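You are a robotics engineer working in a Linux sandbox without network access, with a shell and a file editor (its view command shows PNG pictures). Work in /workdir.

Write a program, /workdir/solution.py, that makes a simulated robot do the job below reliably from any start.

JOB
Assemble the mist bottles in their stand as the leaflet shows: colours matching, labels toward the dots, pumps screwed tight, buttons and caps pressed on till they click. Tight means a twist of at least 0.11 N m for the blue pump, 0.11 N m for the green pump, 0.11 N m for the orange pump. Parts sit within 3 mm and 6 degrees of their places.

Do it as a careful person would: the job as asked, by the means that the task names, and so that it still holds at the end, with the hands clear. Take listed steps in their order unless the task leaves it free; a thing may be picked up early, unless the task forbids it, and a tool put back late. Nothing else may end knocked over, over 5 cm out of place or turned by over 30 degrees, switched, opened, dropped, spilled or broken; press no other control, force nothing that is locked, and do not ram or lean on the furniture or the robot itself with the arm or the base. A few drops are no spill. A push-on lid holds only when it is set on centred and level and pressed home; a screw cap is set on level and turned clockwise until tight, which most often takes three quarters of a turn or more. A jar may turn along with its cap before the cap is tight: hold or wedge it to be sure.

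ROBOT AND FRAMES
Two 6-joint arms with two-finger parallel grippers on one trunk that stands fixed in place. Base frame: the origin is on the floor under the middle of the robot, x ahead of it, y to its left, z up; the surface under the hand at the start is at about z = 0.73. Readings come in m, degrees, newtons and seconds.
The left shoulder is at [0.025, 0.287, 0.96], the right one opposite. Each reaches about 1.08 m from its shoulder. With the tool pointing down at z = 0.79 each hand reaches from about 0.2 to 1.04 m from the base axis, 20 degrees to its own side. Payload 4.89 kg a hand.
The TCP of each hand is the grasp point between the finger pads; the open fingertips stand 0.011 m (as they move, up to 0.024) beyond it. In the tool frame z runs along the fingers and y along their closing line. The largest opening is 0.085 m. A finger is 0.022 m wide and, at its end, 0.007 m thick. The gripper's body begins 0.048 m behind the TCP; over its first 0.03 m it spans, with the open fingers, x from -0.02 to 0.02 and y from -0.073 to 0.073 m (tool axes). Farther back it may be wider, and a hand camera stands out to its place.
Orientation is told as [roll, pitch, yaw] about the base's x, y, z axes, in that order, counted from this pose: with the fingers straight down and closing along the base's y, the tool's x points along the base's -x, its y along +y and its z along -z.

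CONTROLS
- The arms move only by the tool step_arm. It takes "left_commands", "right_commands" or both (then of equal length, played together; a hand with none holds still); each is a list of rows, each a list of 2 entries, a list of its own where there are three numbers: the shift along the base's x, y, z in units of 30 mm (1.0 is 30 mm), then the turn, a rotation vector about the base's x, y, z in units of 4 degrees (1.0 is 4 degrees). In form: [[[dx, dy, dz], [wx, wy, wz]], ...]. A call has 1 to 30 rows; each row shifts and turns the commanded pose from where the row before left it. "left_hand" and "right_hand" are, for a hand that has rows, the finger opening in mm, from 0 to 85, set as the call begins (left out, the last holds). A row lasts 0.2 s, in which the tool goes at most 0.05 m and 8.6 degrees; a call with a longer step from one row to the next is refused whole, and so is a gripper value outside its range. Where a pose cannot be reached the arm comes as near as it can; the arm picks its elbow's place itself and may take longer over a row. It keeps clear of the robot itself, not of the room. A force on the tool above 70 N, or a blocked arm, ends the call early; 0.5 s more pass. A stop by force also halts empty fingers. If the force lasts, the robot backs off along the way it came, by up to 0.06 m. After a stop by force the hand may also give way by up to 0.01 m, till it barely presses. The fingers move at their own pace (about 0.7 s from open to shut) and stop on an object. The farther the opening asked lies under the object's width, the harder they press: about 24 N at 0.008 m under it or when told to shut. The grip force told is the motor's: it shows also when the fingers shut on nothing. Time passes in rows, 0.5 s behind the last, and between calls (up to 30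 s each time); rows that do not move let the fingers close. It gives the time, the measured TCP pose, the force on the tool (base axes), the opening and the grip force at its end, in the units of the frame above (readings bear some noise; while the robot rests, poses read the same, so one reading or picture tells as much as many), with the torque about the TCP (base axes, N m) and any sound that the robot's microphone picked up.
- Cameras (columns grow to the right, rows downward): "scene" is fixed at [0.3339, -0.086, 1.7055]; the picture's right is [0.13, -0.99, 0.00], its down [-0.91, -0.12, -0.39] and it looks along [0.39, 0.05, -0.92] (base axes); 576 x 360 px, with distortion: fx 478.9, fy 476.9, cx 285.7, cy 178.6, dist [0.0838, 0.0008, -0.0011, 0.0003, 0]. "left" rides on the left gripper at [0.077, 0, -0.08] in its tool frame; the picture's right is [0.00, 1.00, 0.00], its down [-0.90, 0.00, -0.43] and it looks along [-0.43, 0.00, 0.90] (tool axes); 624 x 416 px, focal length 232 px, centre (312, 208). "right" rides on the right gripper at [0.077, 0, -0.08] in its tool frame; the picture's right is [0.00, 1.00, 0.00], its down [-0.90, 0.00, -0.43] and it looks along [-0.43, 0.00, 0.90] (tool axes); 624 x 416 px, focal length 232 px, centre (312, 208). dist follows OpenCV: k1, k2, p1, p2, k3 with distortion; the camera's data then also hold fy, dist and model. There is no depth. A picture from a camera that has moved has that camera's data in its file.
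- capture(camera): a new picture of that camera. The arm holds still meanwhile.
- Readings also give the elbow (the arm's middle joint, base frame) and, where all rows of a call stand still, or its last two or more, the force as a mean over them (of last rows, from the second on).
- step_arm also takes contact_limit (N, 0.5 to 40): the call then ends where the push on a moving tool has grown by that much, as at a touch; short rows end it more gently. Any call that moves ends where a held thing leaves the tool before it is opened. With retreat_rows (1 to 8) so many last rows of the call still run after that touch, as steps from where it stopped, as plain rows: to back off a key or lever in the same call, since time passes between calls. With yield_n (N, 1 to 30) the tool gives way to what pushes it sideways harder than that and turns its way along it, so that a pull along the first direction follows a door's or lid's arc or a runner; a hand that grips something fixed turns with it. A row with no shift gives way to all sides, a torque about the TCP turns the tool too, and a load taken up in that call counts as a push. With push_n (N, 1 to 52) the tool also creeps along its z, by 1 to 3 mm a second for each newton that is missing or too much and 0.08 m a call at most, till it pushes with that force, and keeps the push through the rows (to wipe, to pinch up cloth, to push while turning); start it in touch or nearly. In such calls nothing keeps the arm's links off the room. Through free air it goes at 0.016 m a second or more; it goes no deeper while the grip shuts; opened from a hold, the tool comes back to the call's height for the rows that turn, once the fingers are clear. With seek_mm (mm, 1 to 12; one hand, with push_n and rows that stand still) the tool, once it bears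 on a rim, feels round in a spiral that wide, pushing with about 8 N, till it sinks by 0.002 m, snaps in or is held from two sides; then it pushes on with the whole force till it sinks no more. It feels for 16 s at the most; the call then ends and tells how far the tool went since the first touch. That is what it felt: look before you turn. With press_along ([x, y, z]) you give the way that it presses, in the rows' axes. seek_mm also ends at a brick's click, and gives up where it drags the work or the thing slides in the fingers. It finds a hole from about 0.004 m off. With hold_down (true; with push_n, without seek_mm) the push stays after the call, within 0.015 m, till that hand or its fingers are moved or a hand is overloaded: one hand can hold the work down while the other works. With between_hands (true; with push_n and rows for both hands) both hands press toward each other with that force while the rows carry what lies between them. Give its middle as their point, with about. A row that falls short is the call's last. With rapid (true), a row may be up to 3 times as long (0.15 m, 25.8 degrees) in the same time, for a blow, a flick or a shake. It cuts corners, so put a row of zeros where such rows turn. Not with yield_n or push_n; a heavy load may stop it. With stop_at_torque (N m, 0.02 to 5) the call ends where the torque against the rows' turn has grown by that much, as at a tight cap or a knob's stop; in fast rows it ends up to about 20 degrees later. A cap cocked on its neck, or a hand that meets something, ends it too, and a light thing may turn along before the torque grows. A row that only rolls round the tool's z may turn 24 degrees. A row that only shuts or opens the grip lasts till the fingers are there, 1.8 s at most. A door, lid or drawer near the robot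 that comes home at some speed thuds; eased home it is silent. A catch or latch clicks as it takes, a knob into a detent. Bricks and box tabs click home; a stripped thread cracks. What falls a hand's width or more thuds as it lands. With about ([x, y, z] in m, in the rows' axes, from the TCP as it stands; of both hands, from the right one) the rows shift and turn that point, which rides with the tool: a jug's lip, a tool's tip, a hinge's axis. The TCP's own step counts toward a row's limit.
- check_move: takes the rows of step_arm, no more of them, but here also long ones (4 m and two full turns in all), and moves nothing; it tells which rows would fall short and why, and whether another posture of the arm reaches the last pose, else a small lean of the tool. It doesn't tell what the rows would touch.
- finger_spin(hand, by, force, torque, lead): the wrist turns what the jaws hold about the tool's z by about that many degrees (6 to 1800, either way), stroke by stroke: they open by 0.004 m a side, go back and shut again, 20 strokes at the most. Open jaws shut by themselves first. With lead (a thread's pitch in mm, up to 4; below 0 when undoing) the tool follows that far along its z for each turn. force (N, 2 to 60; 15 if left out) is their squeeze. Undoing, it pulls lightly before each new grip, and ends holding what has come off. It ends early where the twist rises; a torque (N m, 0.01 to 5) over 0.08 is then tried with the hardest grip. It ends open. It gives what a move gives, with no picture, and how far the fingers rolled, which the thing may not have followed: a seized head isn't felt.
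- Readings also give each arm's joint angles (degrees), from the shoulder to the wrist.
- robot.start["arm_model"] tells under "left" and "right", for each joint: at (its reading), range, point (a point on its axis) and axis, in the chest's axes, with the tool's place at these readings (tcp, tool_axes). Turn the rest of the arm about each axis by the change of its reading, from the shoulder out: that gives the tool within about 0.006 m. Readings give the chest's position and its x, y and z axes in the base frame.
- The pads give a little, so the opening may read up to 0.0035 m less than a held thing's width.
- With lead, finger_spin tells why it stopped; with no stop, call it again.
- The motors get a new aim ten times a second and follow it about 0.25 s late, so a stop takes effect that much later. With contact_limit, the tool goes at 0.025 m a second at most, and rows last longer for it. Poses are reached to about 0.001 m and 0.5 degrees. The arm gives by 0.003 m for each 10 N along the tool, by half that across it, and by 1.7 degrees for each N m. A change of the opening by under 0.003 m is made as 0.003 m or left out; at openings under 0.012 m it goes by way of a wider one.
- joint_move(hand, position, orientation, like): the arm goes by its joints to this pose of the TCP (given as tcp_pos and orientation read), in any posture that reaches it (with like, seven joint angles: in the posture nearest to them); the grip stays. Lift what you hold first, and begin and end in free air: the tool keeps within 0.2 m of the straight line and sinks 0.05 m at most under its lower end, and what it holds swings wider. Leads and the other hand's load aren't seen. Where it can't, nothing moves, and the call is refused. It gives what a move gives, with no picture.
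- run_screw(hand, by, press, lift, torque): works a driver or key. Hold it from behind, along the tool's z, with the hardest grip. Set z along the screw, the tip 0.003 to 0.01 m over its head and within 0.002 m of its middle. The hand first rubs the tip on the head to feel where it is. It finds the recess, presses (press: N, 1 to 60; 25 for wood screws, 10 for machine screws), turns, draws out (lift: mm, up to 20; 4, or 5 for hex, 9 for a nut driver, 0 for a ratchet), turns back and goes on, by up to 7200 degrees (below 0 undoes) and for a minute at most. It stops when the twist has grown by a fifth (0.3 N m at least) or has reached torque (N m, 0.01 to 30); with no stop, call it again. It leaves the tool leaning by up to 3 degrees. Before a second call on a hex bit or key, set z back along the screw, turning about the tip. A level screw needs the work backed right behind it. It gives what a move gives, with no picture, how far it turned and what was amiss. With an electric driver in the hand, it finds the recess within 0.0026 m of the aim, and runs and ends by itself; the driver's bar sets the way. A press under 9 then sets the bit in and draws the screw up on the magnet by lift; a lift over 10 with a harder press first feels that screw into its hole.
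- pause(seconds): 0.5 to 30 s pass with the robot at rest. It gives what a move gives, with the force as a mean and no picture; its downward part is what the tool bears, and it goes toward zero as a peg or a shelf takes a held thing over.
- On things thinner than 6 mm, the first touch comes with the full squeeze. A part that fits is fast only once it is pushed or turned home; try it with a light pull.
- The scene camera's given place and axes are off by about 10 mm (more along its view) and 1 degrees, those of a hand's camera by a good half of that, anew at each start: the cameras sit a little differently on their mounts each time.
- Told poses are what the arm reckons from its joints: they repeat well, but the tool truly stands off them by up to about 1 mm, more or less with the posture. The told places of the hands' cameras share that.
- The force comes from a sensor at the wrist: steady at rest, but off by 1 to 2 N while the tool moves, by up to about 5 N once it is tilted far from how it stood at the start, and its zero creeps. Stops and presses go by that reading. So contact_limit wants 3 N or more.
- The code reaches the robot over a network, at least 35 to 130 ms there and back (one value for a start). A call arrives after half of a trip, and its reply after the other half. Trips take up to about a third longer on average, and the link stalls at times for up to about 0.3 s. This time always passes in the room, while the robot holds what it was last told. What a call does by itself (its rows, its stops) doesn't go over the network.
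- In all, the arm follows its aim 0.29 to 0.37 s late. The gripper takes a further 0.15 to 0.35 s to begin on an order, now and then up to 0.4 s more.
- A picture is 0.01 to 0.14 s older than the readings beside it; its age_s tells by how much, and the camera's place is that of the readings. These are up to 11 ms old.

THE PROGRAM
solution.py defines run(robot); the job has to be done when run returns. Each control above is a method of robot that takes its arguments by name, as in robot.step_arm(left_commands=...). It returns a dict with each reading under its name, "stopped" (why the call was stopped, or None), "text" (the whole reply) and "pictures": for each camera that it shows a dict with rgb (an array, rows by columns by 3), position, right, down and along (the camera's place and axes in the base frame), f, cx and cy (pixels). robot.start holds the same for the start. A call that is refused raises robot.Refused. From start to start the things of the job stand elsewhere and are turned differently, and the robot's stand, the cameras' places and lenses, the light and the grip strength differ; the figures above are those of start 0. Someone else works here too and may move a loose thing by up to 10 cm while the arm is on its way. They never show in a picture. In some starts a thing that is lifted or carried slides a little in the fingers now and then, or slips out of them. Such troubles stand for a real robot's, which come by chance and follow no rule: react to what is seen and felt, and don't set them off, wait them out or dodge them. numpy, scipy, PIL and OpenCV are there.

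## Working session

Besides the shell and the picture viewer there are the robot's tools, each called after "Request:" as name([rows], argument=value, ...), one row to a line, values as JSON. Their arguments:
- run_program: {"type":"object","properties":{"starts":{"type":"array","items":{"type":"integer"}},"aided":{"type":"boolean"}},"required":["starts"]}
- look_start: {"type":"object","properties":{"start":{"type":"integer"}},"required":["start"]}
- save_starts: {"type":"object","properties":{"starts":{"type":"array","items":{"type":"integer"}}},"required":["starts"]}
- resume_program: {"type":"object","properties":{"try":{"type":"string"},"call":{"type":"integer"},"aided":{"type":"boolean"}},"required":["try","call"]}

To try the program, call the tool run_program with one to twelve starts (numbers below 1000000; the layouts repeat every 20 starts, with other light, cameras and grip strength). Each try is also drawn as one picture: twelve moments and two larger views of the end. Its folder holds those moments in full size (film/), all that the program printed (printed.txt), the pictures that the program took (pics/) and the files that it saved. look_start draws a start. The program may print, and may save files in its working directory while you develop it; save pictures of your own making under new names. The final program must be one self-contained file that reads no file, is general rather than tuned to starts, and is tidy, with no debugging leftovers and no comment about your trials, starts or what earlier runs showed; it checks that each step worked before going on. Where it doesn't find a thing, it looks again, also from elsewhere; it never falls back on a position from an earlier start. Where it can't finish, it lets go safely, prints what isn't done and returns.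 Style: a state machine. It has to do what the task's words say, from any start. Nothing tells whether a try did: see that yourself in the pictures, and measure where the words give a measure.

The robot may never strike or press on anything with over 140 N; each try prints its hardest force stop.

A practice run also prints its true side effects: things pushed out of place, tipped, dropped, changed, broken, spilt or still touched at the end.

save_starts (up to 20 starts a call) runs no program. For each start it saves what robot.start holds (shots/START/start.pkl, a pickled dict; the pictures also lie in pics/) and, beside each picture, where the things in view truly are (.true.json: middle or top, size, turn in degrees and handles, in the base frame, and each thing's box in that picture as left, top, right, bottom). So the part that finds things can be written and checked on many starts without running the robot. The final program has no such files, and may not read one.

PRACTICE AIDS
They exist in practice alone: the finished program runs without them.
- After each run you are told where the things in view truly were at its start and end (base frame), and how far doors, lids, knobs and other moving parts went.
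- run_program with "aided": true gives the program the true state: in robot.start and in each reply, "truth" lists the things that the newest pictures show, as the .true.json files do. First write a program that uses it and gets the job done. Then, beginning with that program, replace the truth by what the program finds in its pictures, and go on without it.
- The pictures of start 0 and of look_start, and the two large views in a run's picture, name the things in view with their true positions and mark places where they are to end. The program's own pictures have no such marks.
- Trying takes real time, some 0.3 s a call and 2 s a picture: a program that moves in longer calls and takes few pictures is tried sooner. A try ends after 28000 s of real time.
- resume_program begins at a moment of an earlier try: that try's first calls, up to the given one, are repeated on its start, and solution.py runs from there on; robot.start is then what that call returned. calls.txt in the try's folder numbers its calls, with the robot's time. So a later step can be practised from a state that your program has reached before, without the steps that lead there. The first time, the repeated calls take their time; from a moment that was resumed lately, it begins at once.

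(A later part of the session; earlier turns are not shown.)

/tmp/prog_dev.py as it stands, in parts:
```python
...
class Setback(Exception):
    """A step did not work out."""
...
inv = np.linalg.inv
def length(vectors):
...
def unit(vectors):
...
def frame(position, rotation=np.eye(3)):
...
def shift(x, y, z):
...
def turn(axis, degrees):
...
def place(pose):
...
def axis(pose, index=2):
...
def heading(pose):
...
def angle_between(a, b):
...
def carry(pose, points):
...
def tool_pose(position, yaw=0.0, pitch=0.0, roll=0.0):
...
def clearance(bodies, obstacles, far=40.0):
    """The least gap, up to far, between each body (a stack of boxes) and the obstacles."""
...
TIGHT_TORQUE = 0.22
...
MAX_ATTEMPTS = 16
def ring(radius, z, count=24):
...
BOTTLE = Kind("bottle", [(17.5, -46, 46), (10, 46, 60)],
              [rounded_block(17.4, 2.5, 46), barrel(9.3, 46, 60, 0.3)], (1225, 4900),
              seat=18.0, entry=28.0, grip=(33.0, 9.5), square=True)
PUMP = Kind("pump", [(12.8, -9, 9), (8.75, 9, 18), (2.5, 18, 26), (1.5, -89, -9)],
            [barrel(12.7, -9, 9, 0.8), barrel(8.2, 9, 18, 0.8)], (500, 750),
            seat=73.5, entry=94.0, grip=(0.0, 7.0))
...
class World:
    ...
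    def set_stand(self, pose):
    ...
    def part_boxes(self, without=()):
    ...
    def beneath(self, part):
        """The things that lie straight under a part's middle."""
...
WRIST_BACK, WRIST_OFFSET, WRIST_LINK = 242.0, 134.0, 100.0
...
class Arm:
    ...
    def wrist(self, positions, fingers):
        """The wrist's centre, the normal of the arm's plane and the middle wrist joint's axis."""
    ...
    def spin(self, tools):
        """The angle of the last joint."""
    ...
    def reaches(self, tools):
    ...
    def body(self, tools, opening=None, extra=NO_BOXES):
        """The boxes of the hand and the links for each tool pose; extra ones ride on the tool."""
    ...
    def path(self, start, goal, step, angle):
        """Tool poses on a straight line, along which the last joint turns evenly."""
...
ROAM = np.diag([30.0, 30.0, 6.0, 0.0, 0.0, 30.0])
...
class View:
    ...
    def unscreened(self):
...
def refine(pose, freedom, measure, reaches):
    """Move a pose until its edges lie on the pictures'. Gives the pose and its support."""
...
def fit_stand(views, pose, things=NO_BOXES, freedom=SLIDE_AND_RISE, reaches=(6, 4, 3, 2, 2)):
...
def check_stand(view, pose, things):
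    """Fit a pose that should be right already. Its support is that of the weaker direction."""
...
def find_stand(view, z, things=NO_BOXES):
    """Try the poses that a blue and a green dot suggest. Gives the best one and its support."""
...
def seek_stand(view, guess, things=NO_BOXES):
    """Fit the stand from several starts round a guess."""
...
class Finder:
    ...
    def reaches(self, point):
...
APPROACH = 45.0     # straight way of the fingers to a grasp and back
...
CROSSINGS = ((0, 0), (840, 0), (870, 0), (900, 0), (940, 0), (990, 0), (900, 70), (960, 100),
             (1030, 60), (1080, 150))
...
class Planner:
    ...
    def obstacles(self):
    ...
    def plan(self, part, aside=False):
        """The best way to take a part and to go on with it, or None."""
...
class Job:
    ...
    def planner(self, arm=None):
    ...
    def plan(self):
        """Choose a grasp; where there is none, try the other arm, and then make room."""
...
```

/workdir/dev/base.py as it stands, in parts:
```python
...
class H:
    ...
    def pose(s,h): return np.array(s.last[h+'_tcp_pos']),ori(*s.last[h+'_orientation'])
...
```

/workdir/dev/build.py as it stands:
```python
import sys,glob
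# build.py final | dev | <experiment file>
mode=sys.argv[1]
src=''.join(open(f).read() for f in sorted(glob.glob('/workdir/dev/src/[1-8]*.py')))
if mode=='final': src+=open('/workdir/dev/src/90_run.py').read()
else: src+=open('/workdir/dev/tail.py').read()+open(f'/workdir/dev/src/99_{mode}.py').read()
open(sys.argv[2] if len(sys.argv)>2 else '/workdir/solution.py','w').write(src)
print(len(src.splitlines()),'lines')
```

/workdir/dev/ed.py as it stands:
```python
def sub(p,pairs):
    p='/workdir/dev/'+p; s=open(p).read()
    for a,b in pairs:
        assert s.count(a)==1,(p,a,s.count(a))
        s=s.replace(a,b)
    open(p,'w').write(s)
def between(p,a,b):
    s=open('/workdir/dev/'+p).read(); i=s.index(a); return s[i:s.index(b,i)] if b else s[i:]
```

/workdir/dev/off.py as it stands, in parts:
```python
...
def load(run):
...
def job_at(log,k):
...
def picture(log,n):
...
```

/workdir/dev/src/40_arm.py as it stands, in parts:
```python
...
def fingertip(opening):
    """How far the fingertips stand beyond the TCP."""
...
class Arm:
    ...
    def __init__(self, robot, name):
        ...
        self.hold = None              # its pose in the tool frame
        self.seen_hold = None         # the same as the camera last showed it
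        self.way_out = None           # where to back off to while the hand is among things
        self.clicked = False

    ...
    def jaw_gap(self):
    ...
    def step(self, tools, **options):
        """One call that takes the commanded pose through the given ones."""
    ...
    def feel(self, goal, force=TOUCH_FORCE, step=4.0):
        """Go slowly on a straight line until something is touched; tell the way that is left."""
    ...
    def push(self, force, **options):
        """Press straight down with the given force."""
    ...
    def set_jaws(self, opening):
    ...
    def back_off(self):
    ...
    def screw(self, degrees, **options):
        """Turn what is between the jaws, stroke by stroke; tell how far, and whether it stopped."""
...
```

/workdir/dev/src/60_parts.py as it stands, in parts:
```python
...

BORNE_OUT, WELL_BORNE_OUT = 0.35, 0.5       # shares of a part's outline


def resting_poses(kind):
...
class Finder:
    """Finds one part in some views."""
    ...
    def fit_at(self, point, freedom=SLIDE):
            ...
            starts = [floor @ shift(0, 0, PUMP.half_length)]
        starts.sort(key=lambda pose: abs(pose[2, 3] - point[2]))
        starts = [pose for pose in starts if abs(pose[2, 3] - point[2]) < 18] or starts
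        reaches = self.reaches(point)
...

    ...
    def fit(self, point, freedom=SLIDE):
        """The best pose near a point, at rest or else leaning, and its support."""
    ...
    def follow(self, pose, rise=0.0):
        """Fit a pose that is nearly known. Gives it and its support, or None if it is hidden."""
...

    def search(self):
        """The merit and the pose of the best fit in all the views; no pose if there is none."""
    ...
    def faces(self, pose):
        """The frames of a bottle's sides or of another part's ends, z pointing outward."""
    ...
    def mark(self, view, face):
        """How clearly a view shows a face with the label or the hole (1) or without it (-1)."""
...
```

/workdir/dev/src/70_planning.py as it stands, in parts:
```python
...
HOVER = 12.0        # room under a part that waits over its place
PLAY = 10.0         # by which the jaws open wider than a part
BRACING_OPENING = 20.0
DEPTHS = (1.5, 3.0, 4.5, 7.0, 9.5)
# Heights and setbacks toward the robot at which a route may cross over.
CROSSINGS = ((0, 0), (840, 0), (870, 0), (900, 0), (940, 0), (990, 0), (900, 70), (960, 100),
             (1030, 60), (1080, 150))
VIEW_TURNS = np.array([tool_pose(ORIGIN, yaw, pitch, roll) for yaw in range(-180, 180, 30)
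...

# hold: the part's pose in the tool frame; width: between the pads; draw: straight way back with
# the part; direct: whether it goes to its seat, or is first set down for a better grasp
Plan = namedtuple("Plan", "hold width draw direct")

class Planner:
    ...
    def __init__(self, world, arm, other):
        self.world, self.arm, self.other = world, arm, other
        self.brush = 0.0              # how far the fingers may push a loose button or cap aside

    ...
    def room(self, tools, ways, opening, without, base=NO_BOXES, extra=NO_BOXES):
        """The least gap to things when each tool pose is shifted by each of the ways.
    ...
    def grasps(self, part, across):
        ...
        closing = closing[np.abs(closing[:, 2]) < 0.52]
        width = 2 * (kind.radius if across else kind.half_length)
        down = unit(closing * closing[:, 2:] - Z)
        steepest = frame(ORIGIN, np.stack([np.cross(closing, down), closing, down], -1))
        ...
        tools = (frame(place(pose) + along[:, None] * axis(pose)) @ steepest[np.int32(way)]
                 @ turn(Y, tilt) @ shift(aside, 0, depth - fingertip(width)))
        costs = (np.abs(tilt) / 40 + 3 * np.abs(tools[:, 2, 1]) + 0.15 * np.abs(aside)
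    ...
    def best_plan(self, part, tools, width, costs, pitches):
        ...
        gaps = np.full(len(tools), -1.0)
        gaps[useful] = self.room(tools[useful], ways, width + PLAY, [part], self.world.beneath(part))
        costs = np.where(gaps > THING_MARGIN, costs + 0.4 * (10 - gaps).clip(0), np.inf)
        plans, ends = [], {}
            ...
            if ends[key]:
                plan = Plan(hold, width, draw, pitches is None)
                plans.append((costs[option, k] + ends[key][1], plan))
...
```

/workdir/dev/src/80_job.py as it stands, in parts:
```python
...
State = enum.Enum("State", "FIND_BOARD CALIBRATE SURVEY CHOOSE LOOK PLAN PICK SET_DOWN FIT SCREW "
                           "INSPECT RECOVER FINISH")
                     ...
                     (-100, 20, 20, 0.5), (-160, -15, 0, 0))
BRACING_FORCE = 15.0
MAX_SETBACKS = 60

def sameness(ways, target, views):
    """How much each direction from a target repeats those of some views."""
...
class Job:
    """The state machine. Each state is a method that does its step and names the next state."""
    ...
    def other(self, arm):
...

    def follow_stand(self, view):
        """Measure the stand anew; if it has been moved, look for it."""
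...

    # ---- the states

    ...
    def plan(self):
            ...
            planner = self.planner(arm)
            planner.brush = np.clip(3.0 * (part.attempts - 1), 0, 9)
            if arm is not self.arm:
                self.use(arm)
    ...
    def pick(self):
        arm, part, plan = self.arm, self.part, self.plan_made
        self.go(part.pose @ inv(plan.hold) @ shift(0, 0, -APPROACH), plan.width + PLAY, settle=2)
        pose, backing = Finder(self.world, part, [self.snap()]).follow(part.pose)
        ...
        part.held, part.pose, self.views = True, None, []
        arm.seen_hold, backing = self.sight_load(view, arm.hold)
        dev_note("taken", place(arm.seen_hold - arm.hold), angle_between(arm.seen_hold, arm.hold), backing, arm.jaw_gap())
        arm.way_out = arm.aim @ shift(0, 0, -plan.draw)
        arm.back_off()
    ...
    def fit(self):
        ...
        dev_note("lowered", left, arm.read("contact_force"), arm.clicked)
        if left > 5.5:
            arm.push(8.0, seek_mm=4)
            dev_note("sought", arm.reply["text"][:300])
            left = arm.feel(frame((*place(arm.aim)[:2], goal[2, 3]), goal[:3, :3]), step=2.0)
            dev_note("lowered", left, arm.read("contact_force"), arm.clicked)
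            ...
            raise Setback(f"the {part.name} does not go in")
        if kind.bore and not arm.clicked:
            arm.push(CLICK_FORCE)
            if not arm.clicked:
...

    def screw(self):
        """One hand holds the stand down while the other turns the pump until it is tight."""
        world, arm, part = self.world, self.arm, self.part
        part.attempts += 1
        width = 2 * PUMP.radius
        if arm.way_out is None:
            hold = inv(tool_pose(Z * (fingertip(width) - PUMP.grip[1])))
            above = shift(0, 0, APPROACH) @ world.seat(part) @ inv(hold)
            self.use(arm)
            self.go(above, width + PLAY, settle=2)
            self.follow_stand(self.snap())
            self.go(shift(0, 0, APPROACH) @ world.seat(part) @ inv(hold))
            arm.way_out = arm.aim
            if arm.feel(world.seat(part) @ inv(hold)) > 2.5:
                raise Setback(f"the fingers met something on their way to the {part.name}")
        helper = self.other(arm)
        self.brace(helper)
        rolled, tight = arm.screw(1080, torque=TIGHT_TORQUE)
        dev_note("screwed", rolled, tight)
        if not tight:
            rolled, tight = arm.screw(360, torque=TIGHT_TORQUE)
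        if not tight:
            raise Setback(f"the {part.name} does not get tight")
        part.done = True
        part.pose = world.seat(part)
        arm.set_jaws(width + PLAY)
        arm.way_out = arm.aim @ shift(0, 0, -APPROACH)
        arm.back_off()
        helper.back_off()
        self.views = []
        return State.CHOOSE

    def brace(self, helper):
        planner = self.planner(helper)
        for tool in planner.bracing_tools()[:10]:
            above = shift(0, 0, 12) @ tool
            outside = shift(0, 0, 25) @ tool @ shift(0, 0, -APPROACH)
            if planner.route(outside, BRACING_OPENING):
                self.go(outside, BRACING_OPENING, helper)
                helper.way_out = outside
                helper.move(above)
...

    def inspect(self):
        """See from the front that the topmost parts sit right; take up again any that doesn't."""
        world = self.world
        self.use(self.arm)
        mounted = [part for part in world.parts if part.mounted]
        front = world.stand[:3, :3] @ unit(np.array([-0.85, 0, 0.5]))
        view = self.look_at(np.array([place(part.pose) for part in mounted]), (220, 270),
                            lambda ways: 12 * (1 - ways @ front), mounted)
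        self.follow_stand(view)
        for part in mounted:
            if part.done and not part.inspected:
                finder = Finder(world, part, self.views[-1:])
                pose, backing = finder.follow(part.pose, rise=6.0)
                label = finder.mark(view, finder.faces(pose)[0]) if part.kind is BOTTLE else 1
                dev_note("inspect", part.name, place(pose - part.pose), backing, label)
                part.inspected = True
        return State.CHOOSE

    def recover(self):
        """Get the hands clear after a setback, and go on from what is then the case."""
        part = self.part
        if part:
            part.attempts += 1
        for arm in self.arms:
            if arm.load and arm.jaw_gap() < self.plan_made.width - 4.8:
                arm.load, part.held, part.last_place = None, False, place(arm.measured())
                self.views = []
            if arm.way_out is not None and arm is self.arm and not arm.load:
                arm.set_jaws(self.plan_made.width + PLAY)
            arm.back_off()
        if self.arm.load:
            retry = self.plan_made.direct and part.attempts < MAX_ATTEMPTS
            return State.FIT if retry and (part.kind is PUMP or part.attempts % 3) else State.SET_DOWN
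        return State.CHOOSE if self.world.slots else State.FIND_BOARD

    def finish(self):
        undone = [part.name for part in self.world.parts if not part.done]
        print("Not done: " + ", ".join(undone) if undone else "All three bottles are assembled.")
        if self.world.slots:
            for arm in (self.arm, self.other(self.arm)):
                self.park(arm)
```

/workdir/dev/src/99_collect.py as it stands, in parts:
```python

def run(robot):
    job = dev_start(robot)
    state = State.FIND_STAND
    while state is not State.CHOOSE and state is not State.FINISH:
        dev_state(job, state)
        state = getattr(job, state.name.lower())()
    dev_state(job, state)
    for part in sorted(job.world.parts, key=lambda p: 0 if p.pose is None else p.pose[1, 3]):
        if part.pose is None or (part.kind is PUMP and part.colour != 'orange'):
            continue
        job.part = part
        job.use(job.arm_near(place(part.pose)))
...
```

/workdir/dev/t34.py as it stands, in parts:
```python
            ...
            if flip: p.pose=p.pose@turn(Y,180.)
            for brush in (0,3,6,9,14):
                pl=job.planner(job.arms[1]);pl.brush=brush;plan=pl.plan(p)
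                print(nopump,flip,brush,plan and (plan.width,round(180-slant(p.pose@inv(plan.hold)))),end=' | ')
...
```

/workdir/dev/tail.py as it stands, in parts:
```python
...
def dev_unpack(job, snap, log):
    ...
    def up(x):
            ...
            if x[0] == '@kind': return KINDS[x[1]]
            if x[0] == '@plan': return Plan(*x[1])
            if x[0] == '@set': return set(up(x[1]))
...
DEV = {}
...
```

View /workdir/dev/m.png

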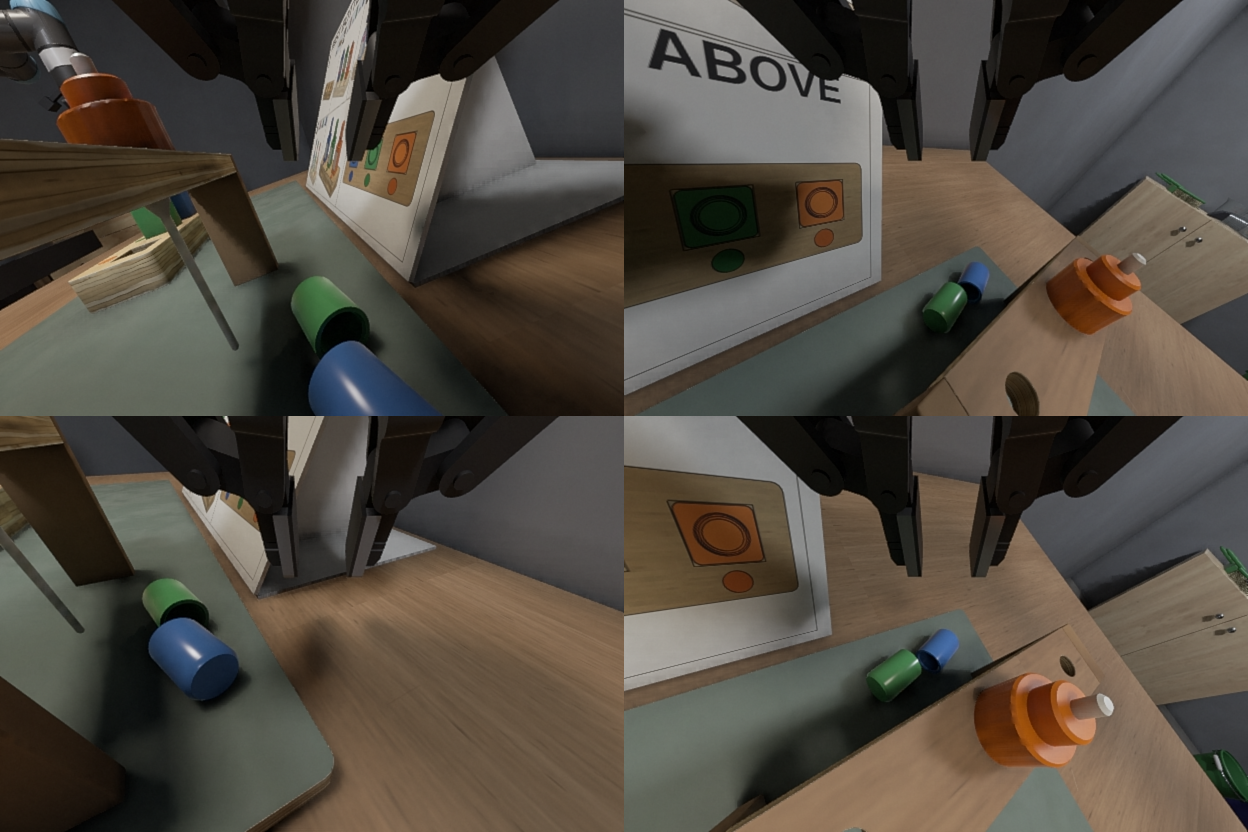

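```bash
cd /workdir/dev; cat > t36.py <<'E'
from off import *
log=load('014_start4')
k=[k for k,s in enumerate(log[1]) if s[1]=='PICK' and s[2]==450][0]
job=job_at(log,k);p=job.part;pl=job.planner();arm=job.arm;plan=job.plan_made
goal=p.pose@inv(plan.hold)@shift(0,0,-APPROACH);start=arm.aim
print(place(start),axis(start),arm.spin(start),place(goal),axis(goal),arm.spin(goal))
for level,back in CROSSINGS:
    stops=[start]
    for end in (start,goal):
        if level>end[2,3]+2 or back: stops.append(shift(-back,0,max(level-end[2,3],0))@end)
    stops.append(goal)
    tools=np.concatenate([start[None]]+[arm.path(a,b,12.,4.) for a,b in zip(stops,stops[1:])])
    r=arm.reaches(tools);g=clearance(arm.body(tools,32.),pl.obstacles(),15.)
    c,n,f=arm.wrist(place(tools),axis(tools));span=length(c-WRIST_LINK*f+arm.side*WRIST_OFFSET*n-arm.shoulder)
    print(level,back,len(tools),np.nonzero(~r)[0],g.min(),span.min().round(),np.abs((axis(tools)*n).sum(-1)).max().round(2),np.abs(arm.spin(tools)).max().round())
E
python t36.py
```

```text
[ 637.47 -282.58  791.15] [-0.21 -0.36 -0.91] -130.84772722549312 [ 554.83 -240.36  796.04] [ 0.77  0.17 -0.61] 7.173508188308569
0 0 40 [] 1.9961784930504578 265.0 0.33 131.0
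840 0 49 [42 43 44 45 46] 15.0 253.0 0.33 131.0
870 0 54 [44 45 46 47 48 49 50 51] 15.0 249.0 0.33 131.0
900 0 59 [47 48 49 50 51 52 53 54 55 56] 15.0 248.0 0.33 131.0
940 0 65 [51 52 53 54 55 56 57 58 59 60 61 62] 15.0 248.0 0.33 131.0
990 0 74 [58 59 60 61 62 63 64 65 66 67 68 69 70 71] 15.0 248.0 0.33 131.0
900 70 62 [39 40 41 42 43 44 45 46 47 48 49 50 51 52 53 54 55 56 57 58 59 60] 15.0 179.0 0.33 132.0
960 100 75 [45 46 47 48 49 50 51 52 53 54 55 56 57 58 59 60 61 62 63 64 65 66 67 68 69 70 71 72 73] 15.0 164.0 0.33 132.0
1030 60 82 [57 58 59 60 61 62 63 64 65 66 67 68 69 70 71 72 73 74 75 76 77 78 79 80] 15.0 217.0 0.33 132.0
1080 150 96 [62 63 64 65 66 67 68 69 70 71 72 73 74 75 76 77 78 79 80 81 82 83 84 85 86 87 88 89 90 91 92 93 94] 15.0 175.0 0.33 133.0
```

```bash
cd /workdir/dev; python - <<'E'
from ed import *
sub('src/70_planning.py',[
('''PLAY = 10.0         # by which the jaws open wider than a part
''','''PLAY = 10.0         # by which the jaws open wider than a part
TIGHT_PLAY = 6.0    # the same where there is little room
'''),
('''CROSSINGS = ((0, 0), (840, 0), (870, 0), (900, 0), (940, 0), (990, 0), (900, 70), (960, 100),
             (1030, 60), (1080, 150))''','''CROSSINGS = ((0, 0), (840, 0), (870, 0), (900, 0), (940, 0), (990, 0), (900, 70), (870, -30),
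             (960, 100), (960, -50), (1030, 60), (1080, 150))'''),
('''# hold: the part's pose in the tool frame; width: between the pads; draw: straight way back with
# the part; direct: whether it goes to its seat, or is first set down for a better grasp
Plan = namedtuple("Plan", "hold width draw direct")''','''# hold: the part's pose in the tool frame; width: between the pads; opening: of the jaws on their
# way in; draw: straight way back with the part; direct: whether it goes to its seat, or is first
# set down for a better grasp
Plan = namedtuple("Plan", "hold width opening draw direct")'''),
('''        self.brush = 0.0              # how far''','''        self.play = PLAY
        self.brush = 0.0              # how far'''),
('''                 @ turn(Y, tilt) @ shift(aside, 0, depth - fingertip(width)))''',
'''                 @ turn(Y, tilt) @ shift(aside, 0, depth - short - fingertip(width)))'''),
('''        width = 2 * (kind.radius if across else kind.half_length)
''','''        # Flat ends need not be taken over their middle.
        width, short = (2 * kind.radius, 0) if across else (2 * kind.half_length, kind.radius - 3)
'''),
('''        gaps[useful] = self.room(tools[useful], ways, width + PLAY, [part], self.world.beneath(part))
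''','''        opening = width + self.play
        gaps[useful] = self.room(tools[useful], ways, opening, [part], self.world.beneath(part))
'''),
('Plan(hold, width, draw, pitches is None)','Plan(hold, width, opening, draw, pitches is None)'),
])
sub('src/60_parts.py',[
('''        starts.sort(key=lambda pose: abs(pose[2, 3] - point[2]))
''','''        seat = self.world.seat(self.part)
        if length(place(seat) - point) < 8:
            starts, freedom = [seat], ROAM
'''),
])
sub('src/80_job.py',[
(between('src/80_job.py','    def follow_stand(self, view):','    # ---- the states'),
'''    def locate_stand(self):
        """Measure the stand from the front; if it has been moved, look for it."""
        world, earlier = self.world, []
        target, front = place(world.stand), world.stand[:3, :3] @ unit(Z - 1.2 * X)
        riders = [part for part in world.parts if part.mounted]
        for distances in ((200, 240), (330, 380), (330, 380), (260, 330), (380, 450)):
            view = self.look_at(carry(world.stand, ring(60, 0, 6) * (0.5, 1, 0)), distances,
                                lambda ways: 4 * (1 - ways @ front) + sameness(ways, target, earlier),
                                riders)
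            earlier.append(view)
            for found in (seek_stand(view, world.stand, world.part_boxes())[0],
                          find_stand(view, world.stand[2, 3])[0]):
                if found is not None:
                    boxes = found @ inv(world.stand) @ world.part_boxes(set(world.parts) - set(riders))
                    found = fit_stand([view], shift(0, 0, target[2] - found[2, 3]) @ found, boxes)[0]
                    found, backing = check_stand(view, found, boxes)
                    dev_note("located", place(found) - target, heading(found), backing)
                    if backing > STAND_BORNE_OUT - 0.04 * len(earlier):
                        world.set_stand(found)
                        return
        raise Setback("the stand is not to be found")

    def follow_stand(self, view):
        """Tell whether a picture shows the stand in its place; if not, find that place anew."""
        stand, backing = check_stand(view, self.world.stand, self.world.part_boxes())
        dev_note("stand", place(stand - self.world.stand), backing)
        if backing > STAND_BORNE_OUT:
            self.world.set_stand(stand)
        else:
            self.locate_stand()
        return backing > STAND_BORNE_OUT

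    def is_gripping(self):
        return abs(self.arm.jaw_gap() - self.plan_made.width + 1) < 3.8

    def check_grip(self):
        if not self.is_gripping():
            raise Setback(f"the {self.part.name} is not in the hand")

    def follow_load(self, view):
        """Notice whether the part has slid in the fingers."""
        self.check_grip()
        hold = Finder(self.world, self.part, [view.unscreened()]).slid_hold(self.arm.hold)
        if hold is not None:
            print(f"The {self.part.name} has slid in the fingers.")
            dev_note("slid", place(hold - self.arm.hold), angle_between(hold, self.arm.hold))
            self.arm.hold = hold

    def hover(self, target, rise):
        """Bring the part to wait above a target, which is asked for anew after each picture."""
        arm, stand_seen = self.arm, not self.plan_made.direct
        for _ in range(6):
            self.go(shift(0, 0, rise) @ target() @ inv(arm.hold), settle=2)
            view = self.snap()
            self.follow_load(view)
            if not stand_seen:
                self.follow_stand(view)
                stand_seen = True
            above = shift(0, 0, rise) @ target() @ inv(arm.hold)
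            if length(place(above) - place(arm.aim)) < 4 and angle_between(above, arm.aim) < 3:
                return above
        raise Setback(f"the {self.part.name} does not come to rest over its place")

'''),
('''            planner.brush = np.clip(3.0 * (part.attempts - 1), 0, 9)
''','''            if part.attempts > 1:
                planner.play, planner.brush = TIGHT_PLAY, min(2.0 * part.attempts - 3, 12)
'''),
('shift(0, 0, -APPROACH), plan.width + PLAY, settle=2)','shift(0, 0, -APPROACH), plan.opening, settle=2)'),
('''        arm.seen_hold, backing = self.sight_load(view, arm.hold)
        dev_note("taken", place(arm.seen_hold - arm.hold), angle_between(arm.seen_hold, arm.hold), backing, arm.jaw_gap())
''',''),
('''        if kind.bore and not arm.clicked:
''','''        if kind.bore and not arm.clicked:
'''),
('''        if left > 5.5:
            arm.push(8.0, seek_mm=4)
            dev_note("sought", arm.reply["text"][:300])
''','''        if left > 5.5:
            arm.push(8.0, seek_mm=4)
            dev_note("sought", arm.reply["stopped"])
'''),
(between('src/80_job.py','    def screw(self):','    def brace('),
'''    def screw(self):
        """One hand holds the stand down while the other turns the pump until it is tight."""
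        world, part, width = self.world, self.part, 2 * PUMP.radius
        part.attempts += 1
        if self.arm.way_out is None:
            self.reach_for_pump()
        arm, helper = self.arm, self.other(self.arm)
        self.brace(helper)
        rolled, tight = arm.screw(1080, torque=TIGHT_TORQUE)
        dev_note("screwed", rolled, tight)
        if not tight:
            rolled, tight = arm.screw(360, torque=TIGHT_TORQUE)
        if not tight:
            raise Setback(f"the {part.name} does not get tight")
        part.done = True
        part.pose = world.seat(part)
        arm.set_jaws(width + PLAY)
        arm.way_out = arm.aim @ shift(0, 0, -APPROACH)
        arm.back_off()
        helper.back_off()
        self.views = []
        return State.CHOOSE

    def reach_for_pump(self):
        """Put the open fingers round a pump that sits loose on its bottle."""
        world, part, width = self.world, self.part, 2 * PUMP.radius
        self.use(self.arm_near(place(part.pose)))
        arm = self.arm
        self.locate_stand()
        pose, backing = Finder(world, part, self.views[-1:]).follow(part.pose, rise=6.0)
        if backing is not None and backing < BORNE_OUT:
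            part.mounted = False
            raise Setback(f"the {part.name} is not on its bottle")
        grasp = tool_pose(Z * (fingertip(width) - PUMP.grip[1] + pose[2, 3] - part.pose[2, 3]))
        goal = world.seat(part) @ grasp
        self.go(goal @ shift(0, 0, -APPROACH), width + PLAY, settle=1)
        arm.way_out = arm.aim
        if arm.feel(goal) > 2.5:
            raise Setback(f"the fingers met something on their way to the {part.name}")

'''),
(between('src/80_job.py','    def inspect(self):','    def finish('),
'''    def inspect(self):
        """See from the front that the topmost parts sit right; take up again any that doesn't."""
        world, earlier = self.world, []
        self.use(self.arm)
        mounted = [part for part in world.parts if part.mounted]
        doubtful = {part: None for part in mounted if part.done and not part.inspected}
        while doubtful and len(earlier) < 3:
            points = np.array([place(part.pose) for part in mounted])
            front = world.stand[:3, :3] @ unit(np.array([-0.85, 0, 0.5]))
            view = self.look_at(points, (220, 270), lambda ways: 12 * (1 - ways @ front)
                                + 2 * sameness(ways, points.mean(0), earlier), mounted)
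            earlier.append(view)
            if not self.follow_stand(view):
                view = self.views[-1]
            for part in list(doubtful):
                part.inspected, doubtful[part] = Finder(world, part, [view]).inspect()
                if part.inspected:
                    del doubtful[part]
        for part, pose in doubtful.items():
            print(f"The {part.name} does not sit right.")
            part.attempts += 3
            part.done, part.mounted = False, part.kind is PUMP and pose is not None
            part.pose, part.last_place = pose, place(part.pose)
        return State.CHOOSE

    def recover(self):
        """Get the hands clear after a setback, and go on from what is then the case."""
        arm, part = self.arm, self.part
        if part:
            part.attempts += 1
        arm.step(arm.aim[None])
        if arm.load and not self.is_gripping():
            print(f"The {part.name} has slipped out of the fingers.")
            seat, here = self.world.seat(part), place(arm.aim @ arm.hold)
            part.pose = seat if length((here - place(seat))[:2]) < 10 else None
            arm.load, part.held, part.last_place, self.views = None, False, here, []
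        if arm.way_out is not None and not arm.load:
            arm.set_jaws(max(self.plan_made.opening, arm.jaw_gap()))
        for either in (arm, self.other(arm)):
            either.back_off()
        if not arm.load:
            return State.CHOOSE if self.world.slots else State.FIND_BOARD
        if not self.plan_made.direct or part.attempts >= MAX_ATTEMPTS:
            return State.SET_DOWN
        return State.FIT if part.kind is PUMP or part.attempts % 3 else State.SET_DOWN

'''),
('''BRACING_FORCE = 15.0
''','''STAND_BORNE_OUT = 0.65
BRACING_FORCE = 15.0
'''),
])
sub('src/40_arm.py',[('''        self.seen_hold = None         # the same as the camera last showed it
''','')])
sub('src/60_parts.py',[('''    def search(self):''','''    def slid_hold(self, hold):
        """The part's pose in the tool frame if it is clearly no longer the given one, else None."""
        tool = self.views[0].tool
        x, y, z = tool[:3, :3].T
        freedom = np.array([(*x, 0, 0, 0), (*z, 0, 0, 0), (0, 0, 0, *y)])
        unmoved = refine(tool @ hold, 0.5 * freedom, self.measure, (2, 2))[1]
        starts = tool @ shift((0, 0, 0, 0, 3, -3), 0, (0, -3, 3, 6, 0, 0)) @ hold
        pose, backing = max((refine(start, 2 * freedom, self.measure, (4, 3, 2, 2))
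                             for start in starts), key=lambda fit: fit[1])
        dev_note("load", unmoved, backing, place(inv(tool) @ pose - hold))
        if backing < max(unmoved + 0.2, 0.45):
            return None
        return inv(tool) @ frame(OUTLINE_LAG * unit(self.views[0].eye - place(pose))) @ pose

    def inspect(self):
        """Whether the part is seen to sit right on the stand, and its pose if it is there at all."""
        seat = self.part.pose
        pose, backing = self.follow(seat, rise=6.0)
        dev_note("inspect", self.part.name, place(pose - seat), backing)
        if backing is not None and backing < BORNE_OUT:
            return False, None
        labelled = self.kind is not BOTTLE or self.mark(self.views[0], self.faces(pose)[0]) > -0.2
        return labelled and pose[2, 3] - seat[2, 3] < 2.5, pose

    def search(self):'''),
('''BORNE_OUT, WELL_BORNE_OUT = 0.35, 0.5       # shares of a part's outline
''','''BORNE_OUT, WELL_BORNE_OUT = 0.35, 0.5       # shares of a part's outline
OUTLINE_LAG = 1.5                           # rounded edges make a held part seem this much farther
''')])
open('src/90_run.py','w').write('''

def run(robot):
    job, state = Job(robot), State.FIND_BOARD
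    while state:
        try:
            state = getattr(job, state.name.lower())()
        except Exception as setback:
            print(f"{state.name}: {setback}")
            state = job.after_setback(state)
''')
sub('src/80_job.py',[('''    def finish(self):
''','''    def after_setback(self, state):
        """After too many setbacks all parts are given up, so that a held one is put down."""
        self.setbacks += 1
        if self.setbacks >= MAX_SETBACKS:
            for part in self.world.parts:
                part.attempts, part.inspected = MAX_ATTEMPTS, True
        if state is State.FINISH:
            return None
        return State.RECOVER if self.setbacks < MAX_SETBACKS + 5 else State.FINISH

    def finish(self):
''')])
E
cat > src/99_dev.py <<'E'


MAX_SETBACKS = 20


def run(robot):
    job, state = dev_start(robot)
    while state:
        dev_state(job, state)
        try:
            state = getattr(job, state.name.lower())()
        except Exception as setback:
            if not isinstance(setback, Setback):
                import traceback; print(traceback.format_exc()[-600:]); job.setbacks += 3
            print(f"[{job.robot.n}] {state.name}: {setback}")
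            dev_note("SETBACK", str(setback))
            state = job.after_setback(state)
        if state and (DEV.get('stop') and DEV['stop'](job, state) or job.robot.t > 2000):
            dev_state(job, state)
            break
    print('t=%.0f real=%.0f cpu=%.0f calls=%d' % (job.robot.t, _tm.time() - _T0, _tm.process_time(), job.robot.n))
E
sed -i 's/return Plan(\*x\[1\])/return Plan(*x[1]) if len(x[1]) == 5 else Plan(*x[1][:2], x[1][1] + 10, *x[1][2:])/' tail.py
sed -i 's/pl=job.planner(job.arms\[1\]);pl.brush=brush/pl=job.planner(job.arms[1]);pl.play=6;pl.brush=brush/; s/(0,3,6,9,14)/(0,1,3,5)/' t34.py; python t34.py
```

```text
green cap 3 [('blue cap', array([ 129.3, -271.6,   11.7]), array([ 0.36, -0.93, -0.  ])), ('green cap', array([ 125.8, -230.6,   11.8]), array([-0.24,  0.97,  0.  ]))] [665.13  49.03 742.38]
0 0 0 None | 0 0 1 None | 0 0 3 (29.0, 15) | 0 0 5 (29.0, 15) | 
0 1 0 None | 0 1 1 None | 0 1 3 (29.0, 15) | 0 1 5 (29.0, 15) | 
1 0 0 None | 1 0 1 None | 1 0 3 (29.0, 15) | 1 0 5 (29.0, 15) | 
1 1 0 None | 1 1 1 None | 1 1 3 (29.0, 15) | 1 1 5 (29.0, 15) | 
blue cap 3 [('blue cap', array([ 129.5, -271.7,   11.7]), array([ 0.35, -0.94, -0.  ])), ('green cap', array([ 125.8, -230.6,   11.8]), array([-0.24,  0.97,  0.  ]))] [665.13  49.03 742.38]
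0 0 0 None | 0 0 1 None | 0 0 3 None | 0 0 5 (29.0, 15) | 
0 1 0 None | 0 1 1 None | 0 1 3 None | 0 1 5 (29.0, 15) | 
1 0 0 None | 1 0 1 None | 1 0 3 None | 1 0 5 (29.0, 15) | 
1 1 0 None | 1 1 1 None | 1 1 3 None | 1 1 5 (29.0, 15) | 
```

```bash
cd /workdir/dev; python build.py dev; python -m pyflakes ../solution.py 2>/dev/null | head
```

```text
2002 lines
```

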